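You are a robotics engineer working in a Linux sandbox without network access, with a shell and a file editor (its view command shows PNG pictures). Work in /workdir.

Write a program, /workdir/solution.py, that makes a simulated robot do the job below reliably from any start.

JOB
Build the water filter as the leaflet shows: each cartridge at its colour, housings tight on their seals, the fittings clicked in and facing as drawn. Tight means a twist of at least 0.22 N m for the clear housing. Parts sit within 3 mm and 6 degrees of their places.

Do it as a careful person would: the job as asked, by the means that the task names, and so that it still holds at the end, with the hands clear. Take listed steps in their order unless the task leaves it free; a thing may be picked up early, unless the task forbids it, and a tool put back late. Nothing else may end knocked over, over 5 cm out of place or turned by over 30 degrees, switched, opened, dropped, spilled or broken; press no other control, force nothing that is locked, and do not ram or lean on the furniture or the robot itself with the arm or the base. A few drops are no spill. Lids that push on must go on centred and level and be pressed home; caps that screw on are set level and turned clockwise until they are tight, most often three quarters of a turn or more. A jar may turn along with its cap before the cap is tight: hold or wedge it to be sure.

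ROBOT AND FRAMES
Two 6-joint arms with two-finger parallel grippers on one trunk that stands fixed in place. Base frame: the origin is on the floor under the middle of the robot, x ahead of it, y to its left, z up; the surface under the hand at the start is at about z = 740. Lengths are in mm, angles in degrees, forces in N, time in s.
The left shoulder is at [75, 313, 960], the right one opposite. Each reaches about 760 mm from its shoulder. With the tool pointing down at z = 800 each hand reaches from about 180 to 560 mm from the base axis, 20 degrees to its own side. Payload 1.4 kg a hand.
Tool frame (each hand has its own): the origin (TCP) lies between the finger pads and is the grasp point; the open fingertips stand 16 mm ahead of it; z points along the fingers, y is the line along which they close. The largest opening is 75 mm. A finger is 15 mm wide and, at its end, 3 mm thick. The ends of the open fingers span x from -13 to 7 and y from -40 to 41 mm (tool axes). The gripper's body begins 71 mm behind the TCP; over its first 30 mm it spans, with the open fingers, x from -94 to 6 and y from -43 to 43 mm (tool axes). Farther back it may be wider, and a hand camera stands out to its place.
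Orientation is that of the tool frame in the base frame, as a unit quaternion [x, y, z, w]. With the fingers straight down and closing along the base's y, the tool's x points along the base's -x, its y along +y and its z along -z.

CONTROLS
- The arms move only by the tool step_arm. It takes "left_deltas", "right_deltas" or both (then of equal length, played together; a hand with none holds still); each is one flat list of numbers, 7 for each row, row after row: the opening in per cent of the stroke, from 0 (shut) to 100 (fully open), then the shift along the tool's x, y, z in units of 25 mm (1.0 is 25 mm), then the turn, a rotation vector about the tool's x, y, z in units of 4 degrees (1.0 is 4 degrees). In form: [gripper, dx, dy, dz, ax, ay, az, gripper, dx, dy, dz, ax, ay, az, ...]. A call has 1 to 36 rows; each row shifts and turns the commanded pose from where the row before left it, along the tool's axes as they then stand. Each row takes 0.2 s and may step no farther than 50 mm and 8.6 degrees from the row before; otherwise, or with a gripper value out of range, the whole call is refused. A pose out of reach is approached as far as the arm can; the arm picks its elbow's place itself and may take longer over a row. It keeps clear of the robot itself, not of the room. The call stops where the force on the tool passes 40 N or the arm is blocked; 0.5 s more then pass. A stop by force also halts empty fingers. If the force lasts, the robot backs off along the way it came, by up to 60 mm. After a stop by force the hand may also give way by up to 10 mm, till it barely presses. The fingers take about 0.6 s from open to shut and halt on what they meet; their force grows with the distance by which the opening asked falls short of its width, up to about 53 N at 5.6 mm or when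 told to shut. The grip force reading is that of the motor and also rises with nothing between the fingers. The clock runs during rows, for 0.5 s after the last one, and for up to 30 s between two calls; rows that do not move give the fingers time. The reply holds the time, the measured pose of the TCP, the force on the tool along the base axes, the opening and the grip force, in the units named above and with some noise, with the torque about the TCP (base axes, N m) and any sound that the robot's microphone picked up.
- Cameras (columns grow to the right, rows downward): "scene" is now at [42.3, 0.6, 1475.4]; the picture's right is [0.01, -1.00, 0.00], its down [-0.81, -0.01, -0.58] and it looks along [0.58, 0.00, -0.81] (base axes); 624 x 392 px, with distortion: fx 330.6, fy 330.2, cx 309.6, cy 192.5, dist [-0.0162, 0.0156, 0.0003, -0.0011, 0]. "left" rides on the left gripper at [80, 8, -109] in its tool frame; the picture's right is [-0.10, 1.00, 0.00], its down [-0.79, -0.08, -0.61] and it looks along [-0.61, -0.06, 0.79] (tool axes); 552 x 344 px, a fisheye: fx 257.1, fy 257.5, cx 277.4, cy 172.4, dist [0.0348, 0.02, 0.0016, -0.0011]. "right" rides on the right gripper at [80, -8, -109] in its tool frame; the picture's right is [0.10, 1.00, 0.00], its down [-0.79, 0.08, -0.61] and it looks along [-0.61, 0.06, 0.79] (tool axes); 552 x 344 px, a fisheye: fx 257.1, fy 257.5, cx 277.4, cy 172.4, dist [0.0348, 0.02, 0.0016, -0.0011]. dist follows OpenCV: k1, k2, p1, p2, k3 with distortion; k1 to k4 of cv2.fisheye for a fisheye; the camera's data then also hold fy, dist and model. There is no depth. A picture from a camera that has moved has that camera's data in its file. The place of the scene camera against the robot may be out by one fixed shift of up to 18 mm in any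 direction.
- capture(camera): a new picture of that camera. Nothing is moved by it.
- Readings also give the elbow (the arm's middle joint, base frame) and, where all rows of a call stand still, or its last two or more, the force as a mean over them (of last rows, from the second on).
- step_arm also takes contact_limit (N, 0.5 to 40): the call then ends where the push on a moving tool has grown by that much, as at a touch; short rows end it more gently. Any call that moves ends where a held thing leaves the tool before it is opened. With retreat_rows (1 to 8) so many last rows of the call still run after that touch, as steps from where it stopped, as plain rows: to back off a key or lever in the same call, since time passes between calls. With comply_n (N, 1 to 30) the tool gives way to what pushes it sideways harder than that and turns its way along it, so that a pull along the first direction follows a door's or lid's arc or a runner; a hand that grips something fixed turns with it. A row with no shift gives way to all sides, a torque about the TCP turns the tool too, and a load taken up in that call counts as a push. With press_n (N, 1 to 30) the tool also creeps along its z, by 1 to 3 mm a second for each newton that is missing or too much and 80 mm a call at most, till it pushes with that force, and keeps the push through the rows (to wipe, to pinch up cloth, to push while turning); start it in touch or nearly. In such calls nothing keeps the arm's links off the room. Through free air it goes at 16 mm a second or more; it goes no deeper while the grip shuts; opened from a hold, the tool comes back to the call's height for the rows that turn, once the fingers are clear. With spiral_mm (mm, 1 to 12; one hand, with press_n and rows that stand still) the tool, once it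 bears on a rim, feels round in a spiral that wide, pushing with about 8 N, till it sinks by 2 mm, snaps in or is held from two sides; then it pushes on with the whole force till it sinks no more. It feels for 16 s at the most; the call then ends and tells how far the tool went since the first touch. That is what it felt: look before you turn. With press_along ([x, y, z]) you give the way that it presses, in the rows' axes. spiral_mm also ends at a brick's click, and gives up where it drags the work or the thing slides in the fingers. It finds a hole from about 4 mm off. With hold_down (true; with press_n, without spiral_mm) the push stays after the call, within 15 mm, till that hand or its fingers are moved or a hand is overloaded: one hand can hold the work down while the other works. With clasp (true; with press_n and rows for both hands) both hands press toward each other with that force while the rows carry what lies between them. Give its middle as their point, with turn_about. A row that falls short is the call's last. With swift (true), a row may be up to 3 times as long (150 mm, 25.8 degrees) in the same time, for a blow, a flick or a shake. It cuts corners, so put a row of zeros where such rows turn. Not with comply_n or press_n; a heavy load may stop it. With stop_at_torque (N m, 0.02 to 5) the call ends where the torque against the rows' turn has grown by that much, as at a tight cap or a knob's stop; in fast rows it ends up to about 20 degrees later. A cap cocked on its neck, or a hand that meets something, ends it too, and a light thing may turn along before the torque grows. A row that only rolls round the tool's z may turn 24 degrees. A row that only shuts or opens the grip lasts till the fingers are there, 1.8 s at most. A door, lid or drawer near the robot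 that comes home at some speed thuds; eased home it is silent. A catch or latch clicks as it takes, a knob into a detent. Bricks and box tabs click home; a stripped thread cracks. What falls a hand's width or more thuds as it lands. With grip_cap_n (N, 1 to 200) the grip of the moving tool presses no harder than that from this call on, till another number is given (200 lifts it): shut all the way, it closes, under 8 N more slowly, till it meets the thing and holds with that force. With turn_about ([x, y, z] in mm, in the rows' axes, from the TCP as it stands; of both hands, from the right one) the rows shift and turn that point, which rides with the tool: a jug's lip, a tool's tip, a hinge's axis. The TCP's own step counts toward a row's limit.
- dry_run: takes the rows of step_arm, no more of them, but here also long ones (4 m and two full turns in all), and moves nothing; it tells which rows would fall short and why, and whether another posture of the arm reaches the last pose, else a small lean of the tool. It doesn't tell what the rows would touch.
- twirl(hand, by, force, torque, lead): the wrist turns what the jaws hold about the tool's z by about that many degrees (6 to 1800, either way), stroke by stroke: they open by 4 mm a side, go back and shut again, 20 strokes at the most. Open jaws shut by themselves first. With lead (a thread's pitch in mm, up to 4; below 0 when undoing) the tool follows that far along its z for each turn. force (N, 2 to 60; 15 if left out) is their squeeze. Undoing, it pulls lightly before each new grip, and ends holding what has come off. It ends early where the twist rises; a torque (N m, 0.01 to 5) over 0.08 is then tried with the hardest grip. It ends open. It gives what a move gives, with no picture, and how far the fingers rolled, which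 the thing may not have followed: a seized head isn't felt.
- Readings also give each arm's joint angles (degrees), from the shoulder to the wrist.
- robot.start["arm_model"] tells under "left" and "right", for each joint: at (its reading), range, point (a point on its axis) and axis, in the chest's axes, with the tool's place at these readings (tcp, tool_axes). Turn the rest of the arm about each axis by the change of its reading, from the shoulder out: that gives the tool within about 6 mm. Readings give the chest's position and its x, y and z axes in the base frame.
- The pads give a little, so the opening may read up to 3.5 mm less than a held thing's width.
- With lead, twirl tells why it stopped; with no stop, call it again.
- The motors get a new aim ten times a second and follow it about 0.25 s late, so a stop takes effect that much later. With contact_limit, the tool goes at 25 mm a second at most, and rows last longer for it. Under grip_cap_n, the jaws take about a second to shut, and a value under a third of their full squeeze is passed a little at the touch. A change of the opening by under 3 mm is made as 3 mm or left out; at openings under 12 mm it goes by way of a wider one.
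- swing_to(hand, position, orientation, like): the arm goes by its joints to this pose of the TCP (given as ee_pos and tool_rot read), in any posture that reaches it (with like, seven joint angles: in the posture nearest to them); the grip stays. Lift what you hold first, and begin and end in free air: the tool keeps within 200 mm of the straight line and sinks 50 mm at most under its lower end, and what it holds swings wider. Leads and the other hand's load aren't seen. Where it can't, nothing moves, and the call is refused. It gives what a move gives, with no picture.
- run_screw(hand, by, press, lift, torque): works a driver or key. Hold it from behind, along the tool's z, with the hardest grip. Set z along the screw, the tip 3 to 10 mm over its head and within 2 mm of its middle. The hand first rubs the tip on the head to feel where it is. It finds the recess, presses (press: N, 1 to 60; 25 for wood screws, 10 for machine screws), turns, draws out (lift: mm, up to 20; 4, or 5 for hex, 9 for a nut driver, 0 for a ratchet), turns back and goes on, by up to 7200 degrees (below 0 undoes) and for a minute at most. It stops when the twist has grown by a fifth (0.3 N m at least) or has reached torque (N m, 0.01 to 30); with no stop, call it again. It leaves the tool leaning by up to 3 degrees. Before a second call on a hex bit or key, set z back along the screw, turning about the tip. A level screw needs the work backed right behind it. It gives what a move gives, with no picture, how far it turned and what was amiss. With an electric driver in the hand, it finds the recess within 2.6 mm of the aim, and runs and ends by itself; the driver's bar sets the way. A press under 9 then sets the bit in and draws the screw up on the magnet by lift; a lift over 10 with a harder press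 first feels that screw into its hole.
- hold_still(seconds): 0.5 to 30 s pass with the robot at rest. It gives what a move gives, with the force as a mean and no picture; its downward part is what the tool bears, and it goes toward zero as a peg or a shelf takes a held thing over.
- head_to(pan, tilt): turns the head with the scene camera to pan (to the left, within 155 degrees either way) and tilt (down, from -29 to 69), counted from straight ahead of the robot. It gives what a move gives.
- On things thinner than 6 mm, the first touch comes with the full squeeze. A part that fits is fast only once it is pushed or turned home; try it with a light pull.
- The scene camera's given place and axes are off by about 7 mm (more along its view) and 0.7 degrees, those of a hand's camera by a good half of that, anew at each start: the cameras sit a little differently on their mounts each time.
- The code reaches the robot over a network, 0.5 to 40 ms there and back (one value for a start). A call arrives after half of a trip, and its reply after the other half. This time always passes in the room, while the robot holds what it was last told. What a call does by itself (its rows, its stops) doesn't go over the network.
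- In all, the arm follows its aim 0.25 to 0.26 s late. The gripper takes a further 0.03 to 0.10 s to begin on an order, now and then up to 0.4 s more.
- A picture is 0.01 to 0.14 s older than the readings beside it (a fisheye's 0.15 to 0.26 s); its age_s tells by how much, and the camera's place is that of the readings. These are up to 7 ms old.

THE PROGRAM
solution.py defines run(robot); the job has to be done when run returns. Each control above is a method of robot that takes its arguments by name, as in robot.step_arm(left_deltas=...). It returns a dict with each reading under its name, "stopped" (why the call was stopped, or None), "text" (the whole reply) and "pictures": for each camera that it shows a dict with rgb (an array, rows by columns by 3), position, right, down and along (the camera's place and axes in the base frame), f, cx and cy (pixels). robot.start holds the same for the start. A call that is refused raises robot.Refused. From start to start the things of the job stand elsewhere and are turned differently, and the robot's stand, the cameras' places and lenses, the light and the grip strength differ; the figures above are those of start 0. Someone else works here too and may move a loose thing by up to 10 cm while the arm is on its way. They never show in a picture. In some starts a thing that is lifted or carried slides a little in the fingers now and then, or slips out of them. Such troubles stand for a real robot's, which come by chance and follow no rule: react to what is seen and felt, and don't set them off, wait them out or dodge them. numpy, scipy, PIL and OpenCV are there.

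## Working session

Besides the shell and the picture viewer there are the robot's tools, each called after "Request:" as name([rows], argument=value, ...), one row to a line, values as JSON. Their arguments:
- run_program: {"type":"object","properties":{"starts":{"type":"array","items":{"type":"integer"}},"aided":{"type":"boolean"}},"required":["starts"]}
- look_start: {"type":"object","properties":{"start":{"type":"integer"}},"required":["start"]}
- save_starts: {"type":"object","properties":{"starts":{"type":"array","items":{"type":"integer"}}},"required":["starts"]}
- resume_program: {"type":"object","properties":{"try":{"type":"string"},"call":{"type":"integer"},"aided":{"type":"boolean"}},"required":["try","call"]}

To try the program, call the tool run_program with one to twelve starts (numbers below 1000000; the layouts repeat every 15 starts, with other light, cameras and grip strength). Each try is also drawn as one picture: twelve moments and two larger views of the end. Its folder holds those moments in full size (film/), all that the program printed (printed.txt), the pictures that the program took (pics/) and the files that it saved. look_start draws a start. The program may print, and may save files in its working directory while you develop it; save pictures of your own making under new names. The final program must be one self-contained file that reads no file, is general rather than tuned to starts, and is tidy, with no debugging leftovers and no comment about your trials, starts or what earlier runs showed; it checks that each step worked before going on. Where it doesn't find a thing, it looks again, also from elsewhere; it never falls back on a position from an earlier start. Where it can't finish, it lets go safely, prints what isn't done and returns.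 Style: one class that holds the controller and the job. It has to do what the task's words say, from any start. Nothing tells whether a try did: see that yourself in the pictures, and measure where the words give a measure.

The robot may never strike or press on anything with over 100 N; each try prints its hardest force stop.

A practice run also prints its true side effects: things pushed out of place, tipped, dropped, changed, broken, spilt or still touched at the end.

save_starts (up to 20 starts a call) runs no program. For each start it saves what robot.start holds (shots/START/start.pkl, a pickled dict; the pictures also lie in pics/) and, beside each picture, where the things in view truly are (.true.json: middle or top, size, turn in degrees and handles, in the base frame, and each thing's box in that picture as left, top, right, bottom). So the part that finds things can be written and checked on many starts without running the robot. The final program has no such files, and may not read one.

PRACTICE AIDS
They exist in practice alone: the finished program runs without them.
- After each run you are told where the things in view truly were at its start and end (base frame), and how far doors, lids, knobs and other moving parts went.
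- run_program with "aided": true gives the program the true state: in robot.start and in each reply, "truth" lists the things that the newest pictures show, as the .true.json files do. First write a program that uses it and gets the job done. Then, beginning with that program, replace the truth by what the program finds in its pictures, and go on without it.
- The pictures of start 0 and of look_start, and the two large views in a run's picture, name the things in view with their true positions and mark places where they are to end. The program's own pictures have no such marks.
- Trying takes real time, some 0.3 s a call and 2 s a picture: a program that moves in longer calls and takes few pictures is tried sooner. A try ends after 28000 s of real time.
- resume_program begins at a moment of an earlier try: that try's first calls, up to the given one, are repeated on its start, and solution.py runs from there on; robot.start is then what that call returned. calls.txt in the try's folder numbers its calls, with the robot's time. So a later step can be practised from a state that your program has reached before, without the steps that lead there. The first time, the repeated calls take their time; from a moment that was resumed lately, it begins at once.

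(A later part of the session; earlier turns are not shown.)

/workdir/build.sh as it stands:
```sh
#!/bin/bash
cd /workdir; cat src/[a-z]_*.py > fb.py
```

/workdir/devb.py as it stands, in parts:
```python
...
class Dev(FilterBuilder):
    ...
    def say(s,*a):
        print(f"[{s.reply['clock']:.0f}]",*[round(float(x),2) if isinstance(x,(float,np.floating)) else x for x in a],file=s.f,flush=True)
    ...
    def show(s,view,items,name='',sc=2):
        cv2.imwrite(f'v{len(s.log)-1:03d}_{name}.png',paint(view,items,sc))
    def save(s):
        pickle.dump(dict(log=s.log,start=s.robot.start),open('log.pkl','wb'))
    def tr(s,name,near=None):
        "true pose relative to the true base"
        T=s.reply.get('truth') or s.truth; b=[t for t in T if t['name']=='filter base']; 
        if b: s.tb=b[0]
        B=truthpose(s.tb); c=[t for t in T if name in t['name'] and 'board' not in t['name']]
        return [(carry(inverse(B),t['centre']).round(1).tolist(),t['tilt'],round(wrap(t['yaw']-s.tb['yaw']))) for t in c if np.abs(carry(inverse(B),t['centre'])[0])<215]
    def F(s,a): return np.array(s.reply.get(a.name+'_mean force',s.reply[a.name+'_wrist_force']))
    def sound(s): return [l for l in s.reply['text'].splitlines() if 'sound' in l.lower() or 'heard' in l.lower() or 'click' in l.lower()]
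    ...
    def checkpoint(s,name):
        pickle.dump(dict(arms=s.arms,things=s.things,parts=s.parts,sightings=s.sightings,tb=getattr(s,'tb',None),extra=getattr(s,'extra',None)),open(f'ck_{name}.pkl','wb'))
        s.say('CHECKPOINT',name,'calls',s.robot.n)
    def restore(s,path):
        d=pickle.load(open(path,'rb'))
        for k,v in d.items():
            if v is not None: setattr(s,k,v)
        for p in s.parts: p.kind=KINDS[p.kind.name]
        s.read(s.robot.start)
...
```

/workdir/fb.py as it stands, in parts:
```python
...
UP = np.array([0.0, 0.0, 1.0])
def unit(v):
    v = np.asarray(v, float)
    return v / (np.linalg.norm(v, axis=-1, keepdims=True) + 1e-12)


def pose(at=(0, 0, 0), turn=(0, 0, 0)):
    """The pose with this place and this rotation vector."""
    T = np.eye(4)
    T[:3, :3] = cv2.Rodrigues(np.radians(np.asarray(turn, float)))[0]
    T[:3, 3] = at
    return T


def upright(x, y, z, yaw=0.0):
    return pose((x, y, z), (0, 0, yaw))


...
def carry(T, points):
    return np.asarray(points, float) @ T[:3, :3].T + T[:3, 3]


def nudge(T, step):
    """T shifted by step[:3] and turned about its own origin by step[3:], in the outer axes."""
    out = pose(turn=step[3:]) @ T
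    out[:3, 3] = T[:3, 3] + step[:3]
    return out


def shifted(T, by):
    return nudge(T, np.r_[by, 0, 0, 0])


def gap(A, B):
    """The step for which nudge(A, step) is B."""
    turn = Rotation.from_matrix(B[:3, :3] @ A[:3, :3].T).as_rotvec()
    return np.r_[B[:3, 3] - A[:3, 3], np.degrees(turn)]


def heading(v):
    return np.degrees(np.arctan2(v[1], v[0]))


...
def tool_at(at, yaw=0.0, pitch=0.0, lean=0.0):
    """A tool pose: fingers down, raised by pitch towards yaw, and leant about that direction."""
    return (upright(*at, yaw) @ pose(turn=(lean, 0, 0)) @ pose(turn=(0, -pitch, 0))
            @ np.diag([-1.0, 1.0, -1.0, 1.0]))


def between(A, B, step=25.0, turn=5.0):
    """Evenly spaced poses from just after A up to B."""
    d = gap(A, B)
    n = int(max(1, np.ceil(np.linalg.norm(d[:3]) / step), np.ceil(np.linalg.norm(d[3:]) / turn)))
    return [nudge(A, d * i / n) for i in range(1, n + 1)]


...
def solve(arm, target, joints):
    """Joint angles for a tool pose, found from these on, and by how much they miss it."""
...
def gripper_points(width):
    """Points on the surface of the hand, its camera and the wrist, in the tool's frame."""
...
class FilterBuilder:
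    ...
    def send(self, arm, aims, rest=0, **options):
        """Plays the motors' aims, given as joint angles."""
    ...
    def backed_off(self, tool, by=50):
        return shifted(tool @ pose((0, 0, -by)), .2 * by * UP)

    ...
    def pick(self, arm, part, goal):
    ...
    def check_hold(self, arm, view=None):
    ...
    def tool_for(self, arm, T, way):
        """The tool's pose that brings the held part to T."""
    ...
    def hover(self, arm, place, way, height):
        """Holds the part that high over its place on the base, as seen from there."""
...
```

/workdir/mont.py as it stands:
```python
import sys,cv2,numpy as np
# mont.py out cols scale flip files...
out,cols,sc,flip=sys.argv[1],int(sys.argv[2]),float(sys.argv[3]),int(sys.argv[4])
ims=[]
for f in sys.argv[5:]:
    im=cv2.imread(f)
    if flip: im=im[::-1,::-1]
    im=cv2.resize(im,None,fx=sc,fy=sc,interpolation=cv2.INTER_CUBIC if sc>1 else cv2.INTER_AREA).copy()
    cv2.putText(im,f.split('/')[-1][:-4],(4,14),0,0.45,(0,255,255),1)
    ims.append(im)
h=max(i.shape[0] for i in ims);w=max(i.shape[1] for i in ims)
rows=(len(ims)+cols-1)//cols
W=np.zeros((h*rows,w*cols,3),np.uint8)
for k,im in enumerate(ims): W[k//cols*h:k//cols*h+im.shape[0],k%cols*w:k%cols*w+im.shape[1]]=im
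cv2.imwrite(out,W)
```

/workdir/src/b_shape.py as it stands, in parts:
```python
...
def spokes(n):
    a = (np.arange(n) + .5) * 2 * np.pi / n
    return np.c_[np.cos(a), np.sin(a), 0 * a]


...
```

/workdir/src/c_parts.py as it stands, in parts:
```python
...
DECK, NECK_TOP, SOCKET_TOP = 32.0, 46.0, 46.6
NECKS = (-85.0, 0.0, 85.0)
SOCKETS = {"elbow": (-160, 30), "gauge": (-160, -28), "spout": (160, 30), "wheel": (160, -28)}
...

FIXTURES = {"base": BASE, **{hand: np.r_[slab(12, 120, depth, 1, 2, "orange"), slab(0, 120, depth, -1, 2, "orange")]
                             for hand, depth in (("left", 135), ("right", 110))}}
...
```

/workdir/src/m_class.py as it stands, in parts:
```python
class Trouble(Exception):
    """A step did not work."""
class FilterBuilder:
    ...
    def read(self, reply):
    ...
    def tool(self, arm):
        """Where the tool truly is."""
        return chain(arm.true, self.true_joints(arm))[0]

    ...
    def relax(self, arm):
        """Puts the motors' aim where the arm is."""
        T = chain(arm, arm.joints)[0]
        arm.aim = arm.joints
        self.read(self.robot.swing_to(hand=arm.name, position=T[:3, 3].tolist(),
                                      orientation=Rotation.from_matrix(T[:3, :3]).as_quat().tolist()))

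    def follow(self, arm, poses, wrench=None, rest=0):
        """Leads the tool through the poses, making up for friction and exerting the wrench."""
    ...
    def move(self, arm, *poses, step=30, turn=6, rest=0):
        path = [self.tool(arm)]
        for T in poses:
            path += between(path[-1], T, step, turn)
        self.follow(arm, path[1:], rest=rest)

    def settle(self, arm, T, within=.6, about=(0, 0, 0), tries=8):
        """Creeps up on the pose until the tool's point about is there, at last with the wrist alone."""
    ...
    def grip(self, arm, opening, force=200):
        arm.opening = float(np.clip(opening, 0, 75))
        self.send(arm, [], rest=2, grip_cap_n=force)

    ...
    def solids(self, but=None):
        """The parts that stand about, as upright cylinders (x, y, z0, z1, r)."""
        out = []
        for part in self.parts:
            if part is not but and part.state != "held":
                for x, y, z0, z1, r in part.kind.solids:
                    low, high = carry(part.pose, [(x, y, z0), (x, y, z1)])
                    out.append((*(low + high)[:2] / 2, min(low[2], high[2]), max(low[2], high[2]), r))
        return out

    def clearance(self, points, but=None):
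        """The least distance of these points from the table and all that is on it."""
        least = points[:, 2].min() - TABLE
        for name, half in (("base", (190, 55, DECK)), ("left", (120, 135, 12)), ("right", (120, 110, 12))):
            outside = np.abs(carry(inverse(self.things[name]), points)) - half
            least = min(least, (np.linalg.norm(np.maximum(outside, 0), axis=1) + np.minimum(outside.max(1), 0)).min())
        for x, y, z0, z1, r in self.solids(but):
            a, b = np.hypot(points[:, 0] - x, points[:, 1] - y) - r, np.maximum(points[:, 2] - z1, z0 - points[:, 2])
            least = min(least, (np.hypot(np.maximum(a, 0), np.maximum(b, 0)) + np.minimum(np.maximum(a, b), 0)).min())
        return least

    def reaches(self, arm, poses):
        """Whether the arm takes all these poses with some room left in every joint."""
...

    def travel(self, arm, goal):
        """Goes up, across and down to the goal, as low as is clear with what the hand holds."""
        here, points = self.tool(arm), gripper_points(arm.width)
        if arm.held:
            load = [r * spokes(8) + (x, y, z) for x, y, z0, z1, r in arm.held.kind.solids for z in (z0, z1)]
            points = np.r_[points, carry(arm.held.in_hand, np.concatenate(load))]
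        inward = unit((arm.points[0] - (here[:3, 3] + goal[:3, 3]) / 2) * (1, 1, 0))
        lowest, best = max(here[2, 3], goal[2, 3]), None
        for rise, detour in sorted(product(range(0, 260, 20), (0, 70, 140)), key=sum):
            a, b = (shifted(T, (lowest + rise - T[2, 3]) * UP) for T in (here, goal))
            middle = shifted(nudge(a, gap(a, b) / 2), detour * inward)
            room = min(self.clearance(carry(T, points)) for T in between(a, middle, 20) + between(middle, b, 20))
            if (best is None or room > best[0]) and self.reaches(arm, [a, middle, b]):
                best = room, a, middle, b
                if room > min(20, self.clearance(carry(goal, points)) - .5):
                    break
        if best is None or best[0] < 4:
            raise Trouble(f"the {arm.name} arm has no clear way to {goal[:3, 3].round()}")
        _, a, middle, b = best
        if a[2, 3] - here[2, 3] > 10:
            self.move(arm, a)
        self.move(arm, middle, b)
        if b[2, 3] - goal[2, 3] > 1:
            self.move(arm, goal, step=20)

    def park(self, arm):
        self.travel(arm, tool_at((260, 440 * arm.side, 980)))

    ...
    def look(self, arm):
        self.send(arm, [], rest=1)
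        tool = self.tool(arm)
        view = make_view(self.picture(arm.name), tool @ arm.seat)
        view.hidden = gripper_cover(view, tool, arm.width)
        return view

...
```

```bash
cd /workdir && python3 - <<'EOF'
import re
s=open('src/m_class.py').read()
a=s.index('    def travel('); b=s.index('    def park(')
s=s[:a]+'''    def highest(self, arm, T, level):
        """T raised to the level, or as near to it as the arm reaches."""
        for z in np.arange(level, T[2, 3], -15):
            if self.reaches(arm, [shifted(T, (z - T[2, 3]) * UP)]):
                return shifted(T, (z - T[2, 3]) * UP)
        return T

    def travel(self, arm, goal):
        """Goes up, across and down to the goal, as low as is clear with what the hand holds."""
        here, points = self.tool(arm), gripper_points(max(arm.width, arm.opening))
        if arm.held:
            load = [r * spokes(10) + (x, y, z) for x, y, z0, z1, r in arm.held.kind.solids
                    for z in np.linspace(z0, z1, 2 + int((z1 - z0) / 30))]
            points = np.r_[points, carry(arm.held.in_hand, np.concatenate(load))]
        best = 4, None
        for rise, detour in sorted(product(range(0, 260, 20), (0, 70, 140)), key=sum):
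            level = max(here[2, 3], goal[2, 3]) + rise
            lane = [shifted(T, (level - T[2, 3]) * UP + detour * unit((arm.points[0] - T[:3, 3]) * (1, 1, 0)))
                    for T in (here, goal)]
            if not self.reaches(arm, [lane[0], nudge(lane[0], gap(*lane) / 2), lane[1]]):
                continue
            route = [self.highest(arm, here, level), *lane, self.highest(arm, goal, level)]
            room = min(self.clearance(carry(T, points)) for a, b in zip(route, route[1:]) for T in between(a, b, 20))
            if room > best[0]:
                best = room, route
            if room > 20:
                break
        route = best[1]
        if route is None:
            raise Trouble(f"the {arm.name} arm has no clear way to {goal[:3, 3].round()}")
        if route[0][2, 3] - here[2, 3] > 10:
            self.move(arm, route[0])
        self.move(arm, *route[1:])
        if route[-1][2, 3] - goal[2, 3] > 1:
            self.move(arm, goal, step=20)

'''+s[b:]
s=s.replace('''        out = []
        for part in self.parts:
            if part is not but and part.state != "held":
                for x, y, z0, z1, r in part.kind.solids:
                    low, high = carry(part.pose, [(x, y, z0), (x, y, z1)])
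                    out.append((*(low + high)[:2] / 2, min(low[2], high[2]), max(low[2], high[2]), r))
        return out
''','''        return [solid for part in self.parts if part is not but and part.state != "held"
                for solid in stand(part.pose, part.kind.solids)]
''')
s=s.replace("for x, y, z0, z1, r in self.solids(but):\n            a, b","for x, y, z0, z1, r in self.solids(but) + stand(self.things[\"base\"], BASE_SOLIDS):\n            a, b")
open('src/m_class.py','w').write(s)
s=open('src/b_shape.py').read()
s=s.rstrip('\n')+'''


def stand(T, solids):
    """Upright cylinders (x, y, z0, z1, r) of a thing, with the thing at T."""
    ends = [carry(T, [(x, y, z0), (x, y, z1)]) for x, y, z0, z1, _ in solids]
    return [(*end[:, :2].mean(0), *np.sort(end[:, 2]), solid[4]) for end, solid in zip(ends, solids)]

'''
open('src/b_shape.py','w').write(s)
s=open('src/c_parts.py').read()
s=s.replace('''FIXTURES = {''','''BASE_SOLIDS = [*((x, 0, DECK, top, r) for x in NECKS for top, r in ((NECK_TOP, 22), (60, 6))),
               *((x, y, DECK, SOCKET_TOP, 10) for x, y in SOCKETS.values()), (*SOCKETS["wheel"], DECK, 57, 4)]

FIXTURES = {''',1)
open('src/c_parts.py','w').write(s)
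EOF
./build.sh
cat > solution.py <<'EOF'
import sys; sys.path.insert(0,'/workdir')
from devb import *
def run(robot):
    d=Dev(robot); d.restore('/workdir/runs/016_start7/ck_seals.pkl'); d.robot.n=190
    try:
        a=d.arms['left']
        for x,c in ((85,'orange'),(0,'black'),(-85,'white')):
            p=d.part(c); place=pose((x,0,NECK_TOP))
            way=d.pick(a,p,d.things['base']@place); d.hover(a,place,way,22)
            at=lambda z:d.tool_for(a,d.things['base']@shifted(place,z*UP),way)
            d.say('settle',d.settle(a,at(18),.5,p.in_hand[:3,3]),d.tr(c2[c]))
            for z in (13,9,5,0,-4):
                d.move(a,at(z),step=2,rest=2); d.say(z,gap(at(z),d.tool(a)),d.F(a),a.width,d.tr(c2[c]),d.sound())
            for f in (5,10,15):
                d.follow(a,[at(0)]*2,np.array([0,0,-f,0,0,0]),rest=2); d.say('push',f,gap(at(0),d.tool(a)),d.F(a),a.width,d.tr(c2[c]),d.sound())
            d.relax(a)
            d.grip(a,60); d.say('open',d.tr(c2[c]),d.sound()); a.held=None; p.state='placed'; p.pose=d.things['base']@place
            d.move(a,d.backed_off(d.tool(a))); d.show(d.look(a),[(p.kind.model,p.pose)],'after'); d.say(d.tr(c2[c]))
        d.park(a); d.checkpoint('cartridges')
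    except Exception: d.say(traceback.format_exc())
    finally: d.save()
c2=dict(orange='mineral',black='carbon',white='sediment')
EOF
```

```text
(no output)
```

Request:
resume_program(try="016_start7", call=190, aided=true)

```text
start 7: the program ran to its end; ended at 352 s after 117 calls; force stops 0; side effects: none; picture: runs/017_start7/film.png
truly, at the start (base frame, mm): filter base middle [513.0, 5.0, 770.0], turned -84.0 degrees; red seal middle [355.0, 423.0, 762.0], turned -87.0 degrees; sediment cartridge middle [543.0, 349.0, 802.0], turned -87.0 degrees; red seal middle [360.0, 340.0, 762.0], turned -87.0 degrees; carbon cartridge middle [548.0, 265.0, 802.0], turned -87.0 degrees; red seal middle [364.0, 256.0, 762.0], turned -87.0 degrees; mineral cartridge middle [539.0, 433.0, 802.0], turned -87.0 degrees; clear housing middle [535.0, -257.0, 819.0], turned -92.0 degrees; clear housing middle [532.0, -341.0, 819.0], turned -92.0 degrees; clear housing middle [529.0, -425.0, 819.0], turned -92.0 degrees; inlet elbow middle [448.0, 403.0, 776.0], turned -87.0 degrees; pressure gauge middle [454.0, 294.0, 787.0], turned -87.0 degrees; swan-neck spout middle [413.0, -306.0, 827.0], turned -92.0 degrees; tap wheel middle [409.0, -407.0, 764.0], turned -92.0 degrees; housing board middle [472.0, -339.0, 754.0], turned -92.0 degrees; cartridge board middle [451.0, 344.0, 754.0], turned -87.0 degrees
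truly, at the end (base frame, mm): filter base middle [513.0, 5.0, 770.0], turned -84.0 degrees; red seal middle [505.0, 89.0, 774.0], turned -134.0 degrees; sediment cartridge middle [505.0, 90.0, 836.0], turned -119.0 degrees; red seal middle [513.0, 4.0, 774.0], turned -128.0 degrees; carbon cartridge middle [513.0, 4.0, 836.0], turned -116.0 degrees; red seal middle [521.0, -80.0, 774.0], turned -117.0 degrees; mineral cartridge middle [521.0, -80.0, 836.0], turned -142.0 degrees; clear housing middle [535.0, -257.0, 819.0], turned -92.0 degrees; clear housing middle [532.0, -341.0, 819.0], turned -92.0 degrees; clear housing middle [529.0, -425.0, 819.0], turned -92.0 degrees; inlet elbow middle [448.0, 403.0, 776.0], turned -87.0 degrees; pressure gauge middle [454.0, 294.0, 787.0], turned -87.0 degrees; swan-neck spout middle [413.0, -306.0, 827.0], turned -92.0 degrees; tap wheel middle [409.0, -407.0, 764.0], turned -92.0 degrees; cartridge board middle [452.0, 344.0, 754.0], turned -87.0 degrees; housing board middle [472.0, -339.0, 754.0], turned -92.0 degrees
```

```bash
cd /workdir && cat runs/017_start7/out.txt | cut -c1-200; python3 mont.py tmp/m.png 2 0.6 0 runs/017_start7/v*_hover.png runs/017_start7/v*_after.png
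```

```text
[214] plan orange cartridge namespace(cost=0.0, pitch=35, lean=0, pick=np.float64(14.389129961493797), put=np.float64(-40.416274862575165))
[220] before 0.91 76 [-2.45  0.06  1.1   0.08 -0.18  0.  ]
[229] gripped 0.68 [-0.22 -0.32  0.24  0.04  0.58  0.01] 36.8 21.9
[231] in hand 0.83 54 [ 0.57 -0.11  0.68  0.31 -0.46 -0.  ] 36.8
[242] in hand 0.86 55 [ 0.18 -0.12 -0.34  0.25  0.16 -0.  ] 36.8
[242] base 0.44 145 [-0.47  0.88 -0.6   0.02  0.02 -0.02]
[249] settle 3.23 [([83.2, -2.7, 108.0], 0, -58)]
[251] 13 [-0.84 -0.66 -8.7   0.5   0.54 -0.15] [ 2.37 -1.94 -1.2 ] 36.8 [([84.4, -0.8, 101.0], 0, -58)] []
[252] 9 [-0.76  0.34 -8.93  0.3   0.4   0.01] [ 3.31 -2.68 -1.18] 36.8 [([84.3, -1.8, 97.0], 1, -58)] []
[254] 5 [-0.99  0.05 -5.01  0.34  0.42 -0.02] [-1.77  1.57 -2.02] 36.8 [([84.3, -1.8, 97.0], 1, -58)] []
[255] 0 [-0.95 -0.03 -0.46  0.26  0.37 -0.03] [ 2.76 -1.89 -0.48] 36.8 [([84.3, -1.8, 96.0], 1, -58)] []
[256] -4 [-1.12 -0.46  2.77 -0.08 -0.06 -0.08] [ 2.39 -2.37  1.79] 36.8 [([84.3, -1.8, 96.0], 1, -58)] []
[258] push 5 [-1.11  0.31 -2.06  0.04  0.1  -0.02] [-0.11 -0.03  4.36] 36.8 [([84.3, -1.8, 96.0], 0, -58)] []
[259] push 10 [-0.47  1.59 -3.81  0.22  0.19  0.14] [-1.32  1.05 10.03] 36.8 [([84.4, -0.8, 96.0], 0, -58)] []
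[260] push 15 [-2.35  2.2  -5.15  0.65  0.6  -0.01] [-1.25  1.54 13.83] 36.8 [([84.4, -0.8, 96.0], 0, -58)] []
[262] open [([85.4, -0.9, 96.0], 0, -58)] []
[264] [([85.4, -0.9, 96.0], 0, -58)]
[264] plan black cartridge namespace(cost=0.0, pitch=35, lean=0, pick=np.float64(-5.133297005509133), put=np.float64(-33.9997451750935))
[269] before 0.95 76 [-3.23  0.28  1.32 -0.23 -0.28 -0.  ]
[275] gripped 0.62 [ 0.66  0.12  1.25  0.22 -0.39  0.04] 37.2 20.9
[277] in hand 0.89 57 [-0.61  0.18  0.01 -0.01 -0.8  -0.  ] 37.2
[283] in hand 0.88 57 [ 0.08 -0.06  0.01  0.09  0.13  0.  ] 37.2
[283] base 0.54 150 [-0.31 -0.97  0.16 -0.11  0.03 -0.07]
[290] settle 0.73 [([1.0, -0.1, 113.0], 2, -32)]
[292] 13 [-0.57  0.88 -1.36  0.24  0.33  0.03] [ 2.48 -1.07 -0.09] 37.2 [([-0.1, -1.0, 107.0], 1, -32)] []
[293] 9 [-0.44  0.27 -0.2   0.1   0.1  -0.02] [-0.56  0.29 -0.36] 37.2 [([-0.0, -0.0, 105.0], 1, -32)] []
[294] 5 [ 0.11  1.04 -0.22  0.11  0.12  0.08] [ 0.36 -0.22  0.31] 37.2 [([-0.0, -0.0, 101.0], 1, -32)] []
[296] 0 [-0.28  0.36 -0.18  0.02 -0.03 -0.01] [ 0.68 -0.46  1.49] 37.2 [([1.0, -0.1, 96.0], 1, -32)] []
[297] -4 [ 0.56  0.57  3.64 -0.09 -0.17  0.05] [-0.12  0.1   4.6 ] 37.2 [([1.1, 0.9, 96.0], 1, -32)] []
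[298] push 5 [-0.13  0.34 -1.22  0.15 -0.06 -0.07] [-0.37  0.52  3.94] 37.2 [([1.1, 0.9, 96.0], 1, -32)] []
[300] push 10 [-0.44  1.84 -2.26  0.28  0.25  0.02] [-1.45  0.91  7.33] 37.2 [([1.0, -0.1, 96.0], 0, -32)] []
[301] push 15 [-2.71  2.4  -4.42  0.54  0.5  -0.04] [ 1.53 -0.93 13.04] 37.2 [([1.0, -0.1, 96.0], 0, -32)] []
[303] open [([1.0, -0.1, 96.0], 0, -32)] []
[305] [([1.0, -0.1, 96.0], 0, -32)]
[305] plan white cartridge namespace(cost=0.0, pitch=35, lean=0, pick=np.float64(4.736849351035043), put=np.float64(-26.347975509514125))
[310] before 0.64 76 [-1.87 -1.64  0.15 -0.26 -0.18  0.  ]
[317] gripped 0.23 [-0.02  0.62 -0.21  0.25  0.47  0.22] 37.0 20.9
[319] in hand 0.86 55 [ 0.12  1.16  0.48  0.58 -0.67 -0.  ] 37.0
[324] in hand 0.69 54 [ 0.24  0.03 -0.05  0.2  -0.08 -0.  ] 37.0
[324] base 0.59 211 [1.65 1.05 0.51 0.05 0.05 0.29]
[332] settle 0.69 [([-86.4, 1.0, 115.0], 0, -34)]
[334] 13 [ 0.33 -0.21 -2.17  0.11  0.25 -0.02] [-1.45  0.78 -0.17] 37.0 [([-86.4, 1.0, 107.0], 1, -34)] []
[335] 9 [ 0.25 -0.4   1.85  0.05  0.15 -0.04] [ 1.83 -1.26  0.53] 37.0 [([-86.3, 2.0, 107.0], 1, -34)] []
[336] 5 [-0.02 -0.27  2.09 -0.2   0.04 -0.09] [ 0.4  -0.5   0.77] 37.0 [([-85.4, 0.9, 104.0], 1, -35)] []
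[338] 0 [ 0.23 -0.04 -0.4  -0.12  0.19 -0.05] [ 0.56 -0.53  1.51] 37.0 [([-85.4, 0.9, 96.0], 1, -35)] []
[339] -4 [ 0.39 -1.05  3.43 -0.2   0.02 -0.15] [-1.01  0.18  6.  ] 37.0 [([-85.3, 1.9, 96.0], 1, -35)] []
[341] push 5 [-0.08 -0.36 -0.84 -0.06  0.1  -0.08] [ 1.1  -1.14  3.73] 37.0 [([-85.3, 1.9, 96.0], 1, -35)] []
[342] push 10 [-1.02 -0.45 -1.49  0.15  0.22 -0.21] [ 0.05 -0.68  7.23] 37.0 [([-85.3, 1.9, 96.0], 1, -35)] []
[343] push 15 [-2.38  0.84 -3.02  0.24  0.54 -0.05] [-0.49 -0.04 12.29] 37.0 [([-85.4, 0.9, 96.0], 0, -35)] []
[346] open [([-85.4, 0.9, 96.0], 0, -35)] []
[347] [([-85.4, 0.9, 96.0], 0, -35)]
[352] CHECKPOINT cartridges calls 307
```

View /workdir/tmp/m.png

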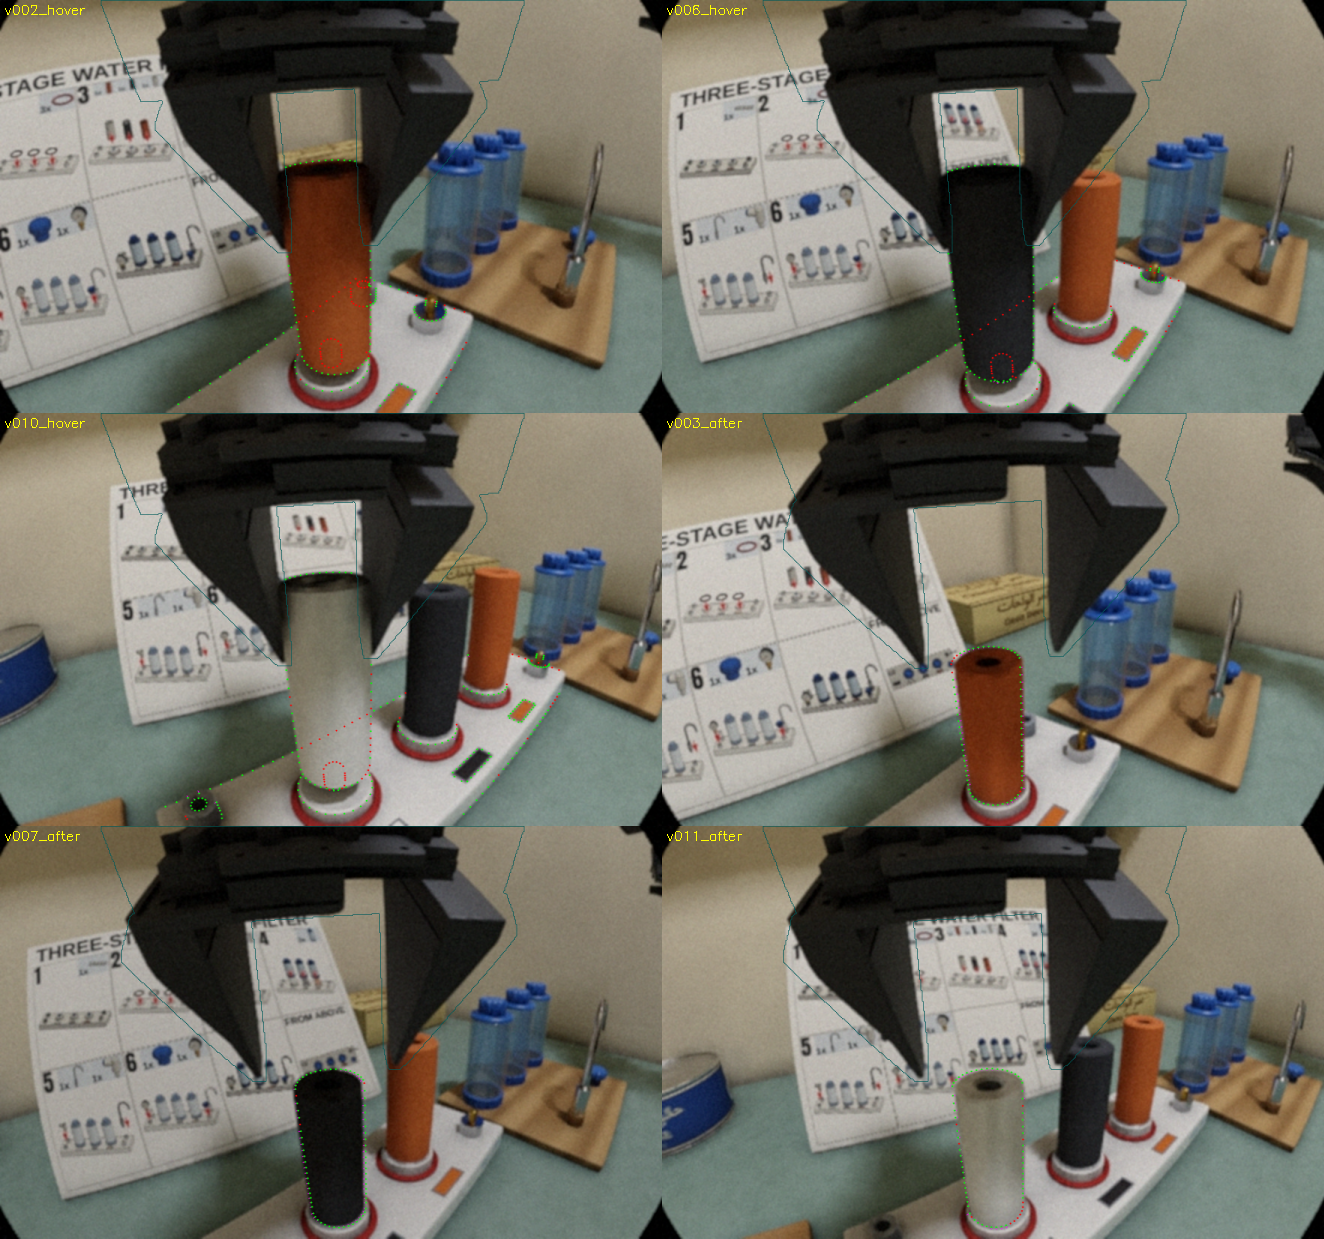

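```bash
cd /workdir && cat >> devb.py <<'EOF'
def _send(s,arm,aims,rest=0,**o):
    j0=arm.joints.copy(); a0=arm.aim.copy()
    try: FilterBuilder.send(s,arm,aims,rest,**o)
    finally: s.moves.append(dict(hand=arm.name,j0=j0,a0=a0,aims=np.array(aims),j1=arm.joints.copy(),a1=arm.aim.copy(),rest=rest,held=arm.held.kind.name if arm.held else None,tag=s.tag,F=s.reply[arm.name+'_wrist_force'],M=s.reply[arm.name+'_wrist_torque']))
Dev.send=_send; Dev.moves=[]
def _save(s): pickle.dump(dict(log=s.log,start=s.robot.start,moves=s.moves),open('log.pkl','wb'))
Dev.save=_save
Dev.M=lambda s,a: np.array(s.reply[a.name+'_wrist_torque'])
EOF
cat > solution.py <<'EOF'
import sys; sys.path.insert(0,'/workdir')
from devb import *
def run(robot):
    d=Dev(robot); d.restore('/workdir/runs/017_start7/ck_cartridges.pkl'); d.robot.n=307
    try:
        a=d.arms['right']
        for x in (-85,):
            p=d.part('housing',lambda p:-p.pose[1,3]); place=pose((x,0,36))
            way=d.pick(a,p,d.things['base']@place); d.hover(a,place,way,122)
            at=lambda z:d.tool_for(a,d.things['base']@shifted(place,z*UP),way)
            d.say('settle',d.settle(a,at(118),.6,p.in_hand[:3,3]),d.tr('housing'))
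            d.tag='touch'
            for z in (100,70,40,20):
                d.move(a,at(z),step=5,rest=2); d.say(z,gap(at(z),d.tool(a)),d.F(a),a.width,d.tr('housing'),d.sound())
            d.check_hold(a)
            d.say('settle',d.settle(a,at(16),.6,p.in_hand[:3,3]),d.tr('housing'))
            for z in (12,8,4,0,-4):
                d.move(a,at(z),step=2,rest=2); d.say(z,gap(at(z),d.tool(a)),d.F(a),a.width,d.tr('housing'),d.sound())
            d.look(a); d.say(d.reply['text']); d.say([t for t in d.truth if 'housing' in t['name']])
            d.extra=dict(way=way); d.checkpoint('down')
    except Exception: d.say(traceback.format_exc())
    finally: d.save()
EOF
```

```text
(no output)
```

Request:
resume_program(try="017_start7", call=307, aided=true)

```text
start 7: the program ran to its end; ended at 404 s after 45 calls; force stops 0; side effects: wf housing0 is still touched; picture: runs/018_start7/film.png
truly, at the start (base frame, mm): filter base middle [513.0, 5.0, 770.0], turned -84.0 degrees; red seal middle [355.0, 423.0, 762.0], turned -87.0 degrees; sediment cartridge middle [543.0, 349.0, 802.0], turned -87.0 degrees; red seal middle [360.0, 340.0, 762.0], turned -87.0 degrees; carbon cartridge middle [548.0, 265.0, 802.0], turned -87.0 degrees; red seal middle [364.0, 256.0, 762.0], turned -87.0 degrees; mineral cartridge middle [539.0, 433.0, 802.0], turned -87.0 degrees; clear housing middle [535.0, -257.0, 819.0], turned -92.0 degrees; clear housing middle [532.0, -341.0, 819.0], turned -92.0 degrees; clear housing middle [529.0, -425.0, 819.0], turned -92.0 degrees; inlet elbow middle [448.0, 403.0, 776.0], turned -87.0 degrees; pressure gauge middle [454.0, 294.0, 787.0], turned -87.0 degrees; swan-neck spout middle [413.0, -306.0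, 827.0], turned -92.0 degrees; tap wheel middle [409.0, -407.0, 764.0], turned -92.0 degrees; housing board middle [472.0, -339.0, 754.0], turned -92.0 degrees; cartridge board middle [451.0, 344.0, 754.0], turned -87.0 degrees
truly, at the end (base frame, mm): filter base middle [513.0, 5.0, 770.0], turned -84.0 degrees; red seal middle [505.0, 89.0, 774.0], turned -134.0 degrees; sediment cartridge middle [504.0, 89.0, 836.0], turned -118.0 degrees; red seal middle [513.0, 4.0, 774.0], turned -128.0 degrees; carbon cartridge middle [513.0, 4.0, 836.0], turned -116.0 degrees; red seal middle [521.0, -80.0, 774.0], turned -117.0 degrees; mineral cartridge middle [521.0, -80.0, 836.0], turned -142.0 degrees; clear housing middle [505.0, 89.0, 849.0], turned -47.0 degrees; clear housing middle [532.0, -341.0, 819.0], turned -92.0 degrees; clear housing middle [529.0, -425.0, 819.0], turned -92.0 degrees; inlet elbow middle [448.0, 403.0, 776.0], turned -87.0 degrees; pressure gauge middle [454.0, 294.0, 787.0], turned -87.0 degrees; swan-neck spout middle [413.0, -306.0, 827.0], turned -92.0 degrees; tap wheel middle [409.0, -407.0, 764.0], turned -92.0 degrees; filter leaflet middle [776.0, 7.0, 873.0], turned -96.0 degrees; cartridge board middle [452.0, 344.0, 754.0], turned -87.0 degrees
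```

```bash
cd /workdir && cat runs/018_start7/out.txt | cut -c1-700; python3 mont.py tmp/m.png 2 0.6 0 runs/018_start7/v*.png
```

```text
[352] plan housing namespace(cost=np.float64(2.3009001610875317), pitch=45, lean=0, pick=np.float64(-3.794233851266614), put=np.float64(40.78487031237021))
[358] before 0.57 106 [ 0.98 -0.28  0.54 -0.22 -0.21 -0.  ]
[364] gripped 0.66 [ 2.35  0.66  3.65  0.19 -0.98  0.06] 32.9 54.1
[366] in hand 0.48 87 [-1.4   0.14 -0.17 -0.18 -0.54  0.  ] 32.9
[373] in hand 0.49 87 [ 0.81  1.42 -0.23  0.45 -0.    0.  ] 32.9
[373] base 0.0 0 [0. 0. 0. 0. 0. 0.]
[381] settle 5.91 [([-81.7, -2.5, 199.0], 4, 37)]
[382] 100 [-2.88 -1.81 -8.25 -0.86  0.98  0.06] [3.87 3.   0.42] 32.9 [([-80.8, -3.6, 194.0], 3, 37)] []
[384] 70 [-0.95 -2.46 -8.35 -0.9   1.03 -0.07] [ 2.75  2.8  -0.06] 32.9 [([-81.7, -2.5, 164.0], 3, 37)] []
[386] 40 [-1.03 -0.54 -4.87 -0.7   0.69  0.09] [ 1.75  1.5  -0.24] 32.9 [([-82.6, -1.4, 137.0], 2, 37)] []
[387] 20 [-0.55 -1.49 -5.89 -0.46  0.62 -0.01] [ 2.69  2.43 -0.45] 32.9 [([-82.6, -1.4, 116.0], 2, 37)] []
[388] in hand 0.49 88 [ 0.71  0.04 -0.18 -0.1  -0.23 -0.  ] 32.9
[396] settle 2.26 [([-84.7, -2.2, 118.0], 2, 37)]
[397] 12 [-1.45 -0.26 -1.13 -0.42  0.55  0.14] [2.46 2.27 0.81] 32.9 [([-84.6, -1.2, 114.0], 2, 37)] []
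[398] 8 [-0.17 -1.3  -1.16 -0.15  0.02  0.03] [0.66 1.2  0.95] 32.9 [([-84.4, 0.8, 109.0], 0, 37)] []
[400] 4 [-0.64 -0.83  1.45 -0.16  0.12  0.13] [-0.54 -0.34  3.03] 32.9 [([-84.4, 0.8, 109.0], 0, 37)] []
[401] 0 [-0.81 -0.6   5.14 -0.19  0.07  0.12] [-1.37 -1.55  4.46] 32.9 [([-84.4, 0.8, 109.0], 0, 37)] []
[403] -4 [-0.7  -0.45  8.87 -0.16 -0.07  0.09] [-1.38 -1.51  7.58] 32.9 [([-84.4, 0.8, 109.0], 0, 37)] []
[404] clock: 403.9
left_ee_pos: [255.9, 444.4, 976.7]
left_tool_rot: [0.002, 1.0, -0.018, -0.011]
left_wrist_force: [-1.6, -0.4, 0.0]
left_mean force: [-0.34, -0.44, -0.15]
left_wrist_torque: [-0.01, -0.03, 0.01]
left_width: 60.1
left_finger_force: 0.0
left_joint angles: [-31.6, 3.7, 0.0, 101.8, 76.8, 88.9, -32.0]
left_elbow: [92.1, 319.2, 1222.9]
right_ee_pos: [500.9, 96.5, 931.0]
right_tool_rot: [-0.319, 0.856, 0.16, 0.374]
right_wrist_force: [-0.8, 0.1, 6.0]
right_mean force: [-1.4, -1.43, 6.39]
right_wrist_torque: [-0.13, 0.0, 0.01]
right_width: 32.9
right_finger_force: 54.0
right_joint angles: [41.4, 41.3, 0.0, 70.2, 20.6, 88.4, 1.2]
right_elbow: [205.9, -172.1, 1158.0]
right joints allow a turn about the tool's z of: [120.0, -120.0]
chest position: [-0.3, -0.0, 960.1]
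chest axes: [[1.0, 0.0, 0.0002], [0.0, 1.0, 0.0001], [-0.0002, -0.0001, 1.0]]
head pan, tilt: [-5.6, 59.6]
[404] [{'name': 'clear housing', 'centre': [505.0, 89.0, 849.0], 'size': [55.0, 55.0, 134.0], 'yaw': -47.0, 'tilt': 0, 'foot_top_z': [782.0, 916.0]}, {'name': 'clear housing', 'centre': [532.0, -341.0, 819.0], 'size': [55.0, 55.0, 134.0], 'yaw': -92.0, 'tilt': 0, 'foot_top_z': [752.0, 886.0]}, {'name': 'clear housing', 'centre': [529.0, -425.0, 819.0], 'size': [55.0, 55.0, 134.0], 'yaw': -92.0, 'tilt': 0, 'foot_top_z': [752.0, 886.0]}]
[404] CHECKPOINT down calls 352
```

View /workdir/tmp/m.png

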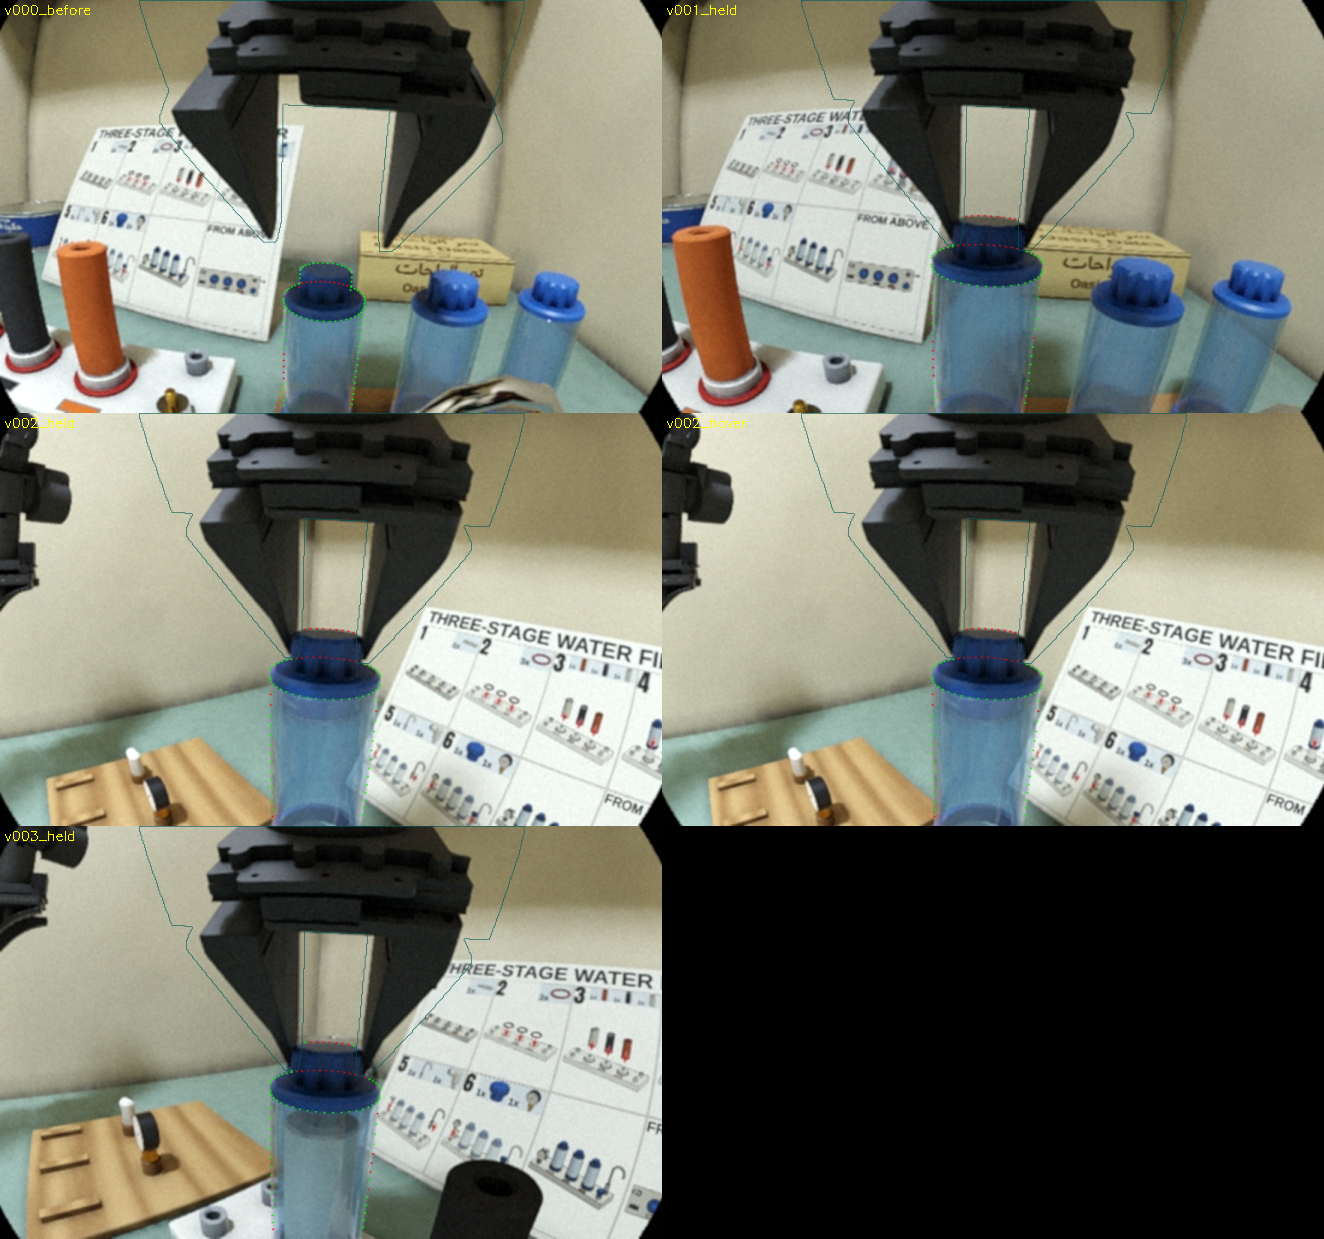

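```bash
cd /workdir && cat > t20.py <<'EOF'
from dbg import *
import json,glob
st=pickle.load(open('shots/7/start.pkl','rb'))
class R: start=st
fbd=FilterBuilder(R)
def ok(arm,T,m=3,el=25):
    j,miss=solve(arm,T,np.array([0,35,80,20,90,0.0]))
    return miss<.5 and j[2]>el and np.abs(j[:,None]-arm.limits).min()>m
print(fbd.arms['left'].limits)
for s in (0,1,2,3,4,5,6,7,8,9,10,11,12,13,14):
    t=json.load(open(glob.glob(f'shots/{s}/pics/*scene.true.json')[0]))
    t=t if isinstance(t,list) else t['things']
    b=[x for x in t if x['name']=='filter base'][0]; B=upright(*b['centre'][:2],740,b['yaw'])
    out=[]
    for x in NECKS:
        P=carry(B,(x,0,40+125+9))
        row=[]
        for h,arm in fbd.arms.items():
            ah=heading(P-arm.points[0])
            mp=next((p for p in range(0,70,3) if ok(arm,tool_at(P,ah,p))),None)
            row.append((h[0],int(np.hypot(*(P-arm.points[0])[:2])),mp))
        out.append(row)
    print(s,out)
EOF
python3 t20.py
```

```text
[[-148.  173.]
 [ -88.  118.]
 [   2.  175.]
 [ -88.   88.]
 [   2.  178.]
 [-118.  118.]]
0 [[('l', 458, 6), ('r', 611, 39)], [('l', 509, 15), ('r', 568, 30)], [('l', 569, 30), ('r', 536, 21)]]
1 [[('l', 479, 9), ('r', 597, 36)], [('l', 521, 18), ('r', 545, 24)], [('l', 574, 30), ('r', 502, 15)]]
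2 [[('l', 515, 18), ('r', 620, 39)], [('l', 532, 21), ('r', 551, 24)], [('l', 561, 27), ('r', 488, 12)]]
3 [[('l', 475, 9), ('r', 572, 30)], [('l', 513, 15), ('r', 512, 15)], [('l', 561, 27), ('r', 461, 6)]]
4 [[('l', 525, 18), ('r', 622, 42)], [('l', 556, 27), ('r', 565, 27)], [('l', 597, 36), ('r', 516, 18)]]
5 [[('l', 510, 15), ('r', 602, 36)], [('l', 553, 24), ('r', 554, 27)], [('l', 606, 36), ('r', 516, 18)]]
6 [[('l', 497, 12), ('r', 594, 33)], [('l', 541, 24), ('r', 545, 24)], [('l', 594, 33), ('r', 505, 15)]]
7 [[('l', 491, 12), ('r', 590, 33)], [('l', 540, 21), ('r', 546, 24)], [('l', 597, 36), ('r', 511, 15)]]
8 [[('l', 464, 6), ('r', 588, 33)], [('l', 500, 12), ('r', 528, 21)], [('l', 547, 24), ('r', 475, 9)]]
9 [[('l', 474, 9), ('r', 579, 30)], [('l', 520, 18), ('r', 529, 21)], [('l', 576, 30), ('r', 489, 12)]]
10 [[('l', 475, 9), ('r', 595, 36)], [('l', 508, 15), ('r', 534, 21)], [('l', 552, 24), ('r', 480, 9)]]
11 [[('l', 489, 12), ('r', 582, 33)], [('l', 538, 21), ('r', 536, 21)], [('l', 596, 36), ('r', 501, 15)]]
12 [[('l', 485, 9), ('r', 585, 33)], [('l', 532, 21), ('r', 536, 21)], [('l', 586, 33), ('r', 497, 12)]]
13 [[('l', 456, 3), ('r', 610, 39)], [('l', 498, 12), ('r', 557, 27)], [('l', 550, 24), ('r', 513, 15)]]
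14 [[('l', 497, 12), ('r', 617, 39)], [('l', 534, 21), ('r', 563, 27)], [('l', 581, 30), ('r', 517, 18)]]
```

```bash
cd /workdir && cat > solution.py <<'EOF'
import sys; sys.path.insert(0,'/workdir')
from devb import *
def run(robot):
    d=Dev(robot); d.restore('/workdir/runs/018_start7/ck_down.pkl'); d.robot.n=352
    try:
        a=d.arms['right']; way=d.extra['way']; p=a.held; d.tag='screw'
        def st():
            T=d.reply.get('truth') or d.truth
            return [(t['centre'],t['yaw'],t['tilt']) for t in T if t['name'] in('clear housing','filter base') and abs(t['centre'][1])<150]
        now=d.tool(a); c=carry(now@p.in_hand,p.kind.grip); d.say('knob',c,d.things['base'][:3,3])
        ahead=heading(c-a.points[0]); d.say('ahead',ahead,[ (y,d.reaches(a,[tool_at(c,ahead+y,45)@pose((0,0,-9))])) for y in range(-60,61,10)])
        H=lambda yaw: tool_at(c,yaw,45)@pose((0,0,-9))
        yaw=way.put
        for k in range(12):
            for y in np.arange(yaw-10,ahead-41,-20):
                d.follow(a,[H(v) for v in np.linspace(y+8,y-10,5)],np.array([0,0,-4,0,0,0]),rest=2)
                d.say(k,round(y-10-ahead),gap(H(y-10),d.tool(a)),d.F(a),d.M(a),a.width,st(),d.sound())
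            c[2]=carry(d.tool(a),(0,0,9))[2]
            d.follow(a,[d.tool(a)]); d.grip(a,50); d.say('open',st())
            yaw=ahead+40
            d.follow(a,[H(v) for v in np.linspace(y-10,yaw,14)]); d.settle(a,H(yaw),1,(0,0,9),3); d.grip(a,0); d.say('shut',gap(H(yaw),d.tool(a)),a.width,st())
            if k in (3,5,7): d.extra=dict(way=way,c=c); d.checkpoint(f's{k}')
            if k==7: break
    except Exception: d.say(traceback.format_exc())
    finally: d.save()
EOF
```

```text
(no output)
```

Request:
resume_program(try="018_start7", call=352, aided=true)

```text
start 7: the program ran to its end; ended at 532 s after 80 calls; force stops 0; side effects: wf housing0 is still touched; picture: runs/019_start7/film.png
truly, at the start (base frame, mm): filter base middle [513.0, 5.0, 770.0], turned -84.0 degrees; red seal middle [355.0, 423.0, 762.0], turned -87.0 degrees; sediment cartridge middle [543.0, 349.0, 802.0], turned -87.0 degrees; red seal middle [360.0, 340.0, 762.0], turned -87.0 degrees; carbon cartridge middle [548.0, 265.0, 802.0], turned -87.0 degrees; red seal middle [364.0, 256.0, 762.0], turned -87.0 degrees; mineral cartridge middle [539.0, 433.0, 802.0], turned -87.0 degrees; clear housing middle [535.0, -257.0, 819.0], turned -92.0 degrees; clear housing middle [532.0, -341.0, 819.0], turned -92.0 degrees; clear housing middle [529.0, -425.0, 819.0], turned -92.0 degrees; inlet elbow middle [448.0, 403.0, 776.0], turned -87.0 degrees; pressure gauge middle [454.0, 294.0, 787.0], turned -87.0 degrees; swan-neck spout middle [413.0, -306.0, 827.0], turned -92.0 degrees; tap wheel middle [409.0, -407.0, 764.0], turned -92.0 degrees; housing board middle [472.0, -339.0, 754.0], turned -92.0 degrees; cartridge board middle [451.0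, 344.0, 754.0], turned -87.0 degrees
truly, at the end (base frame, mm): filter base middle [513.0, 5.0, 770.0], turned -84.0 degrees; red seal middle [505.0, 89.0, 774.0], turned -134.0 degrees; sediment cartridge middle [504.0, 89.0, 836.0], turned -118.0 degrees; red seal middle [513.0, 4.0, 774.0], turned -128.0 degrees; carbon cartridge middle [513.0, 4.0, 836.0], turned -116.0 degrees; red seal middle [521.0, -80.0, 774.0], turned -117.0 degrees; mineral cartridge middle [521.0, -80.0, 836.0], turned -142.0 degrees; clear housing middle [505.0, 89.0, 845.0], turned 124.0 degrees; clear housing middle [532.0, -341.0, 819.0], turned -92.0 degrees; clear housing middle [529.0, -425.0, 819.0], turned -92.0 degrees; inlet elbow middle [448.0, 403.0, 776.0], turned -87.0 degrees; pressure gauge middle [454.0, 294.0, 787.0], turned -87.0 degrees; swan-neck spout middle [413.0, -306.0, 827.0], turned -92.0 degrees; tap wheel middle [409.0, -407.0, 764.0], turned -92.0 degrees; filter leaflet middle [776.0, 7.0, 873.0], turned -96.0 degrees; cartridge board middle [452.0, 344.0, 754.0], turned -87.0 degrees
```

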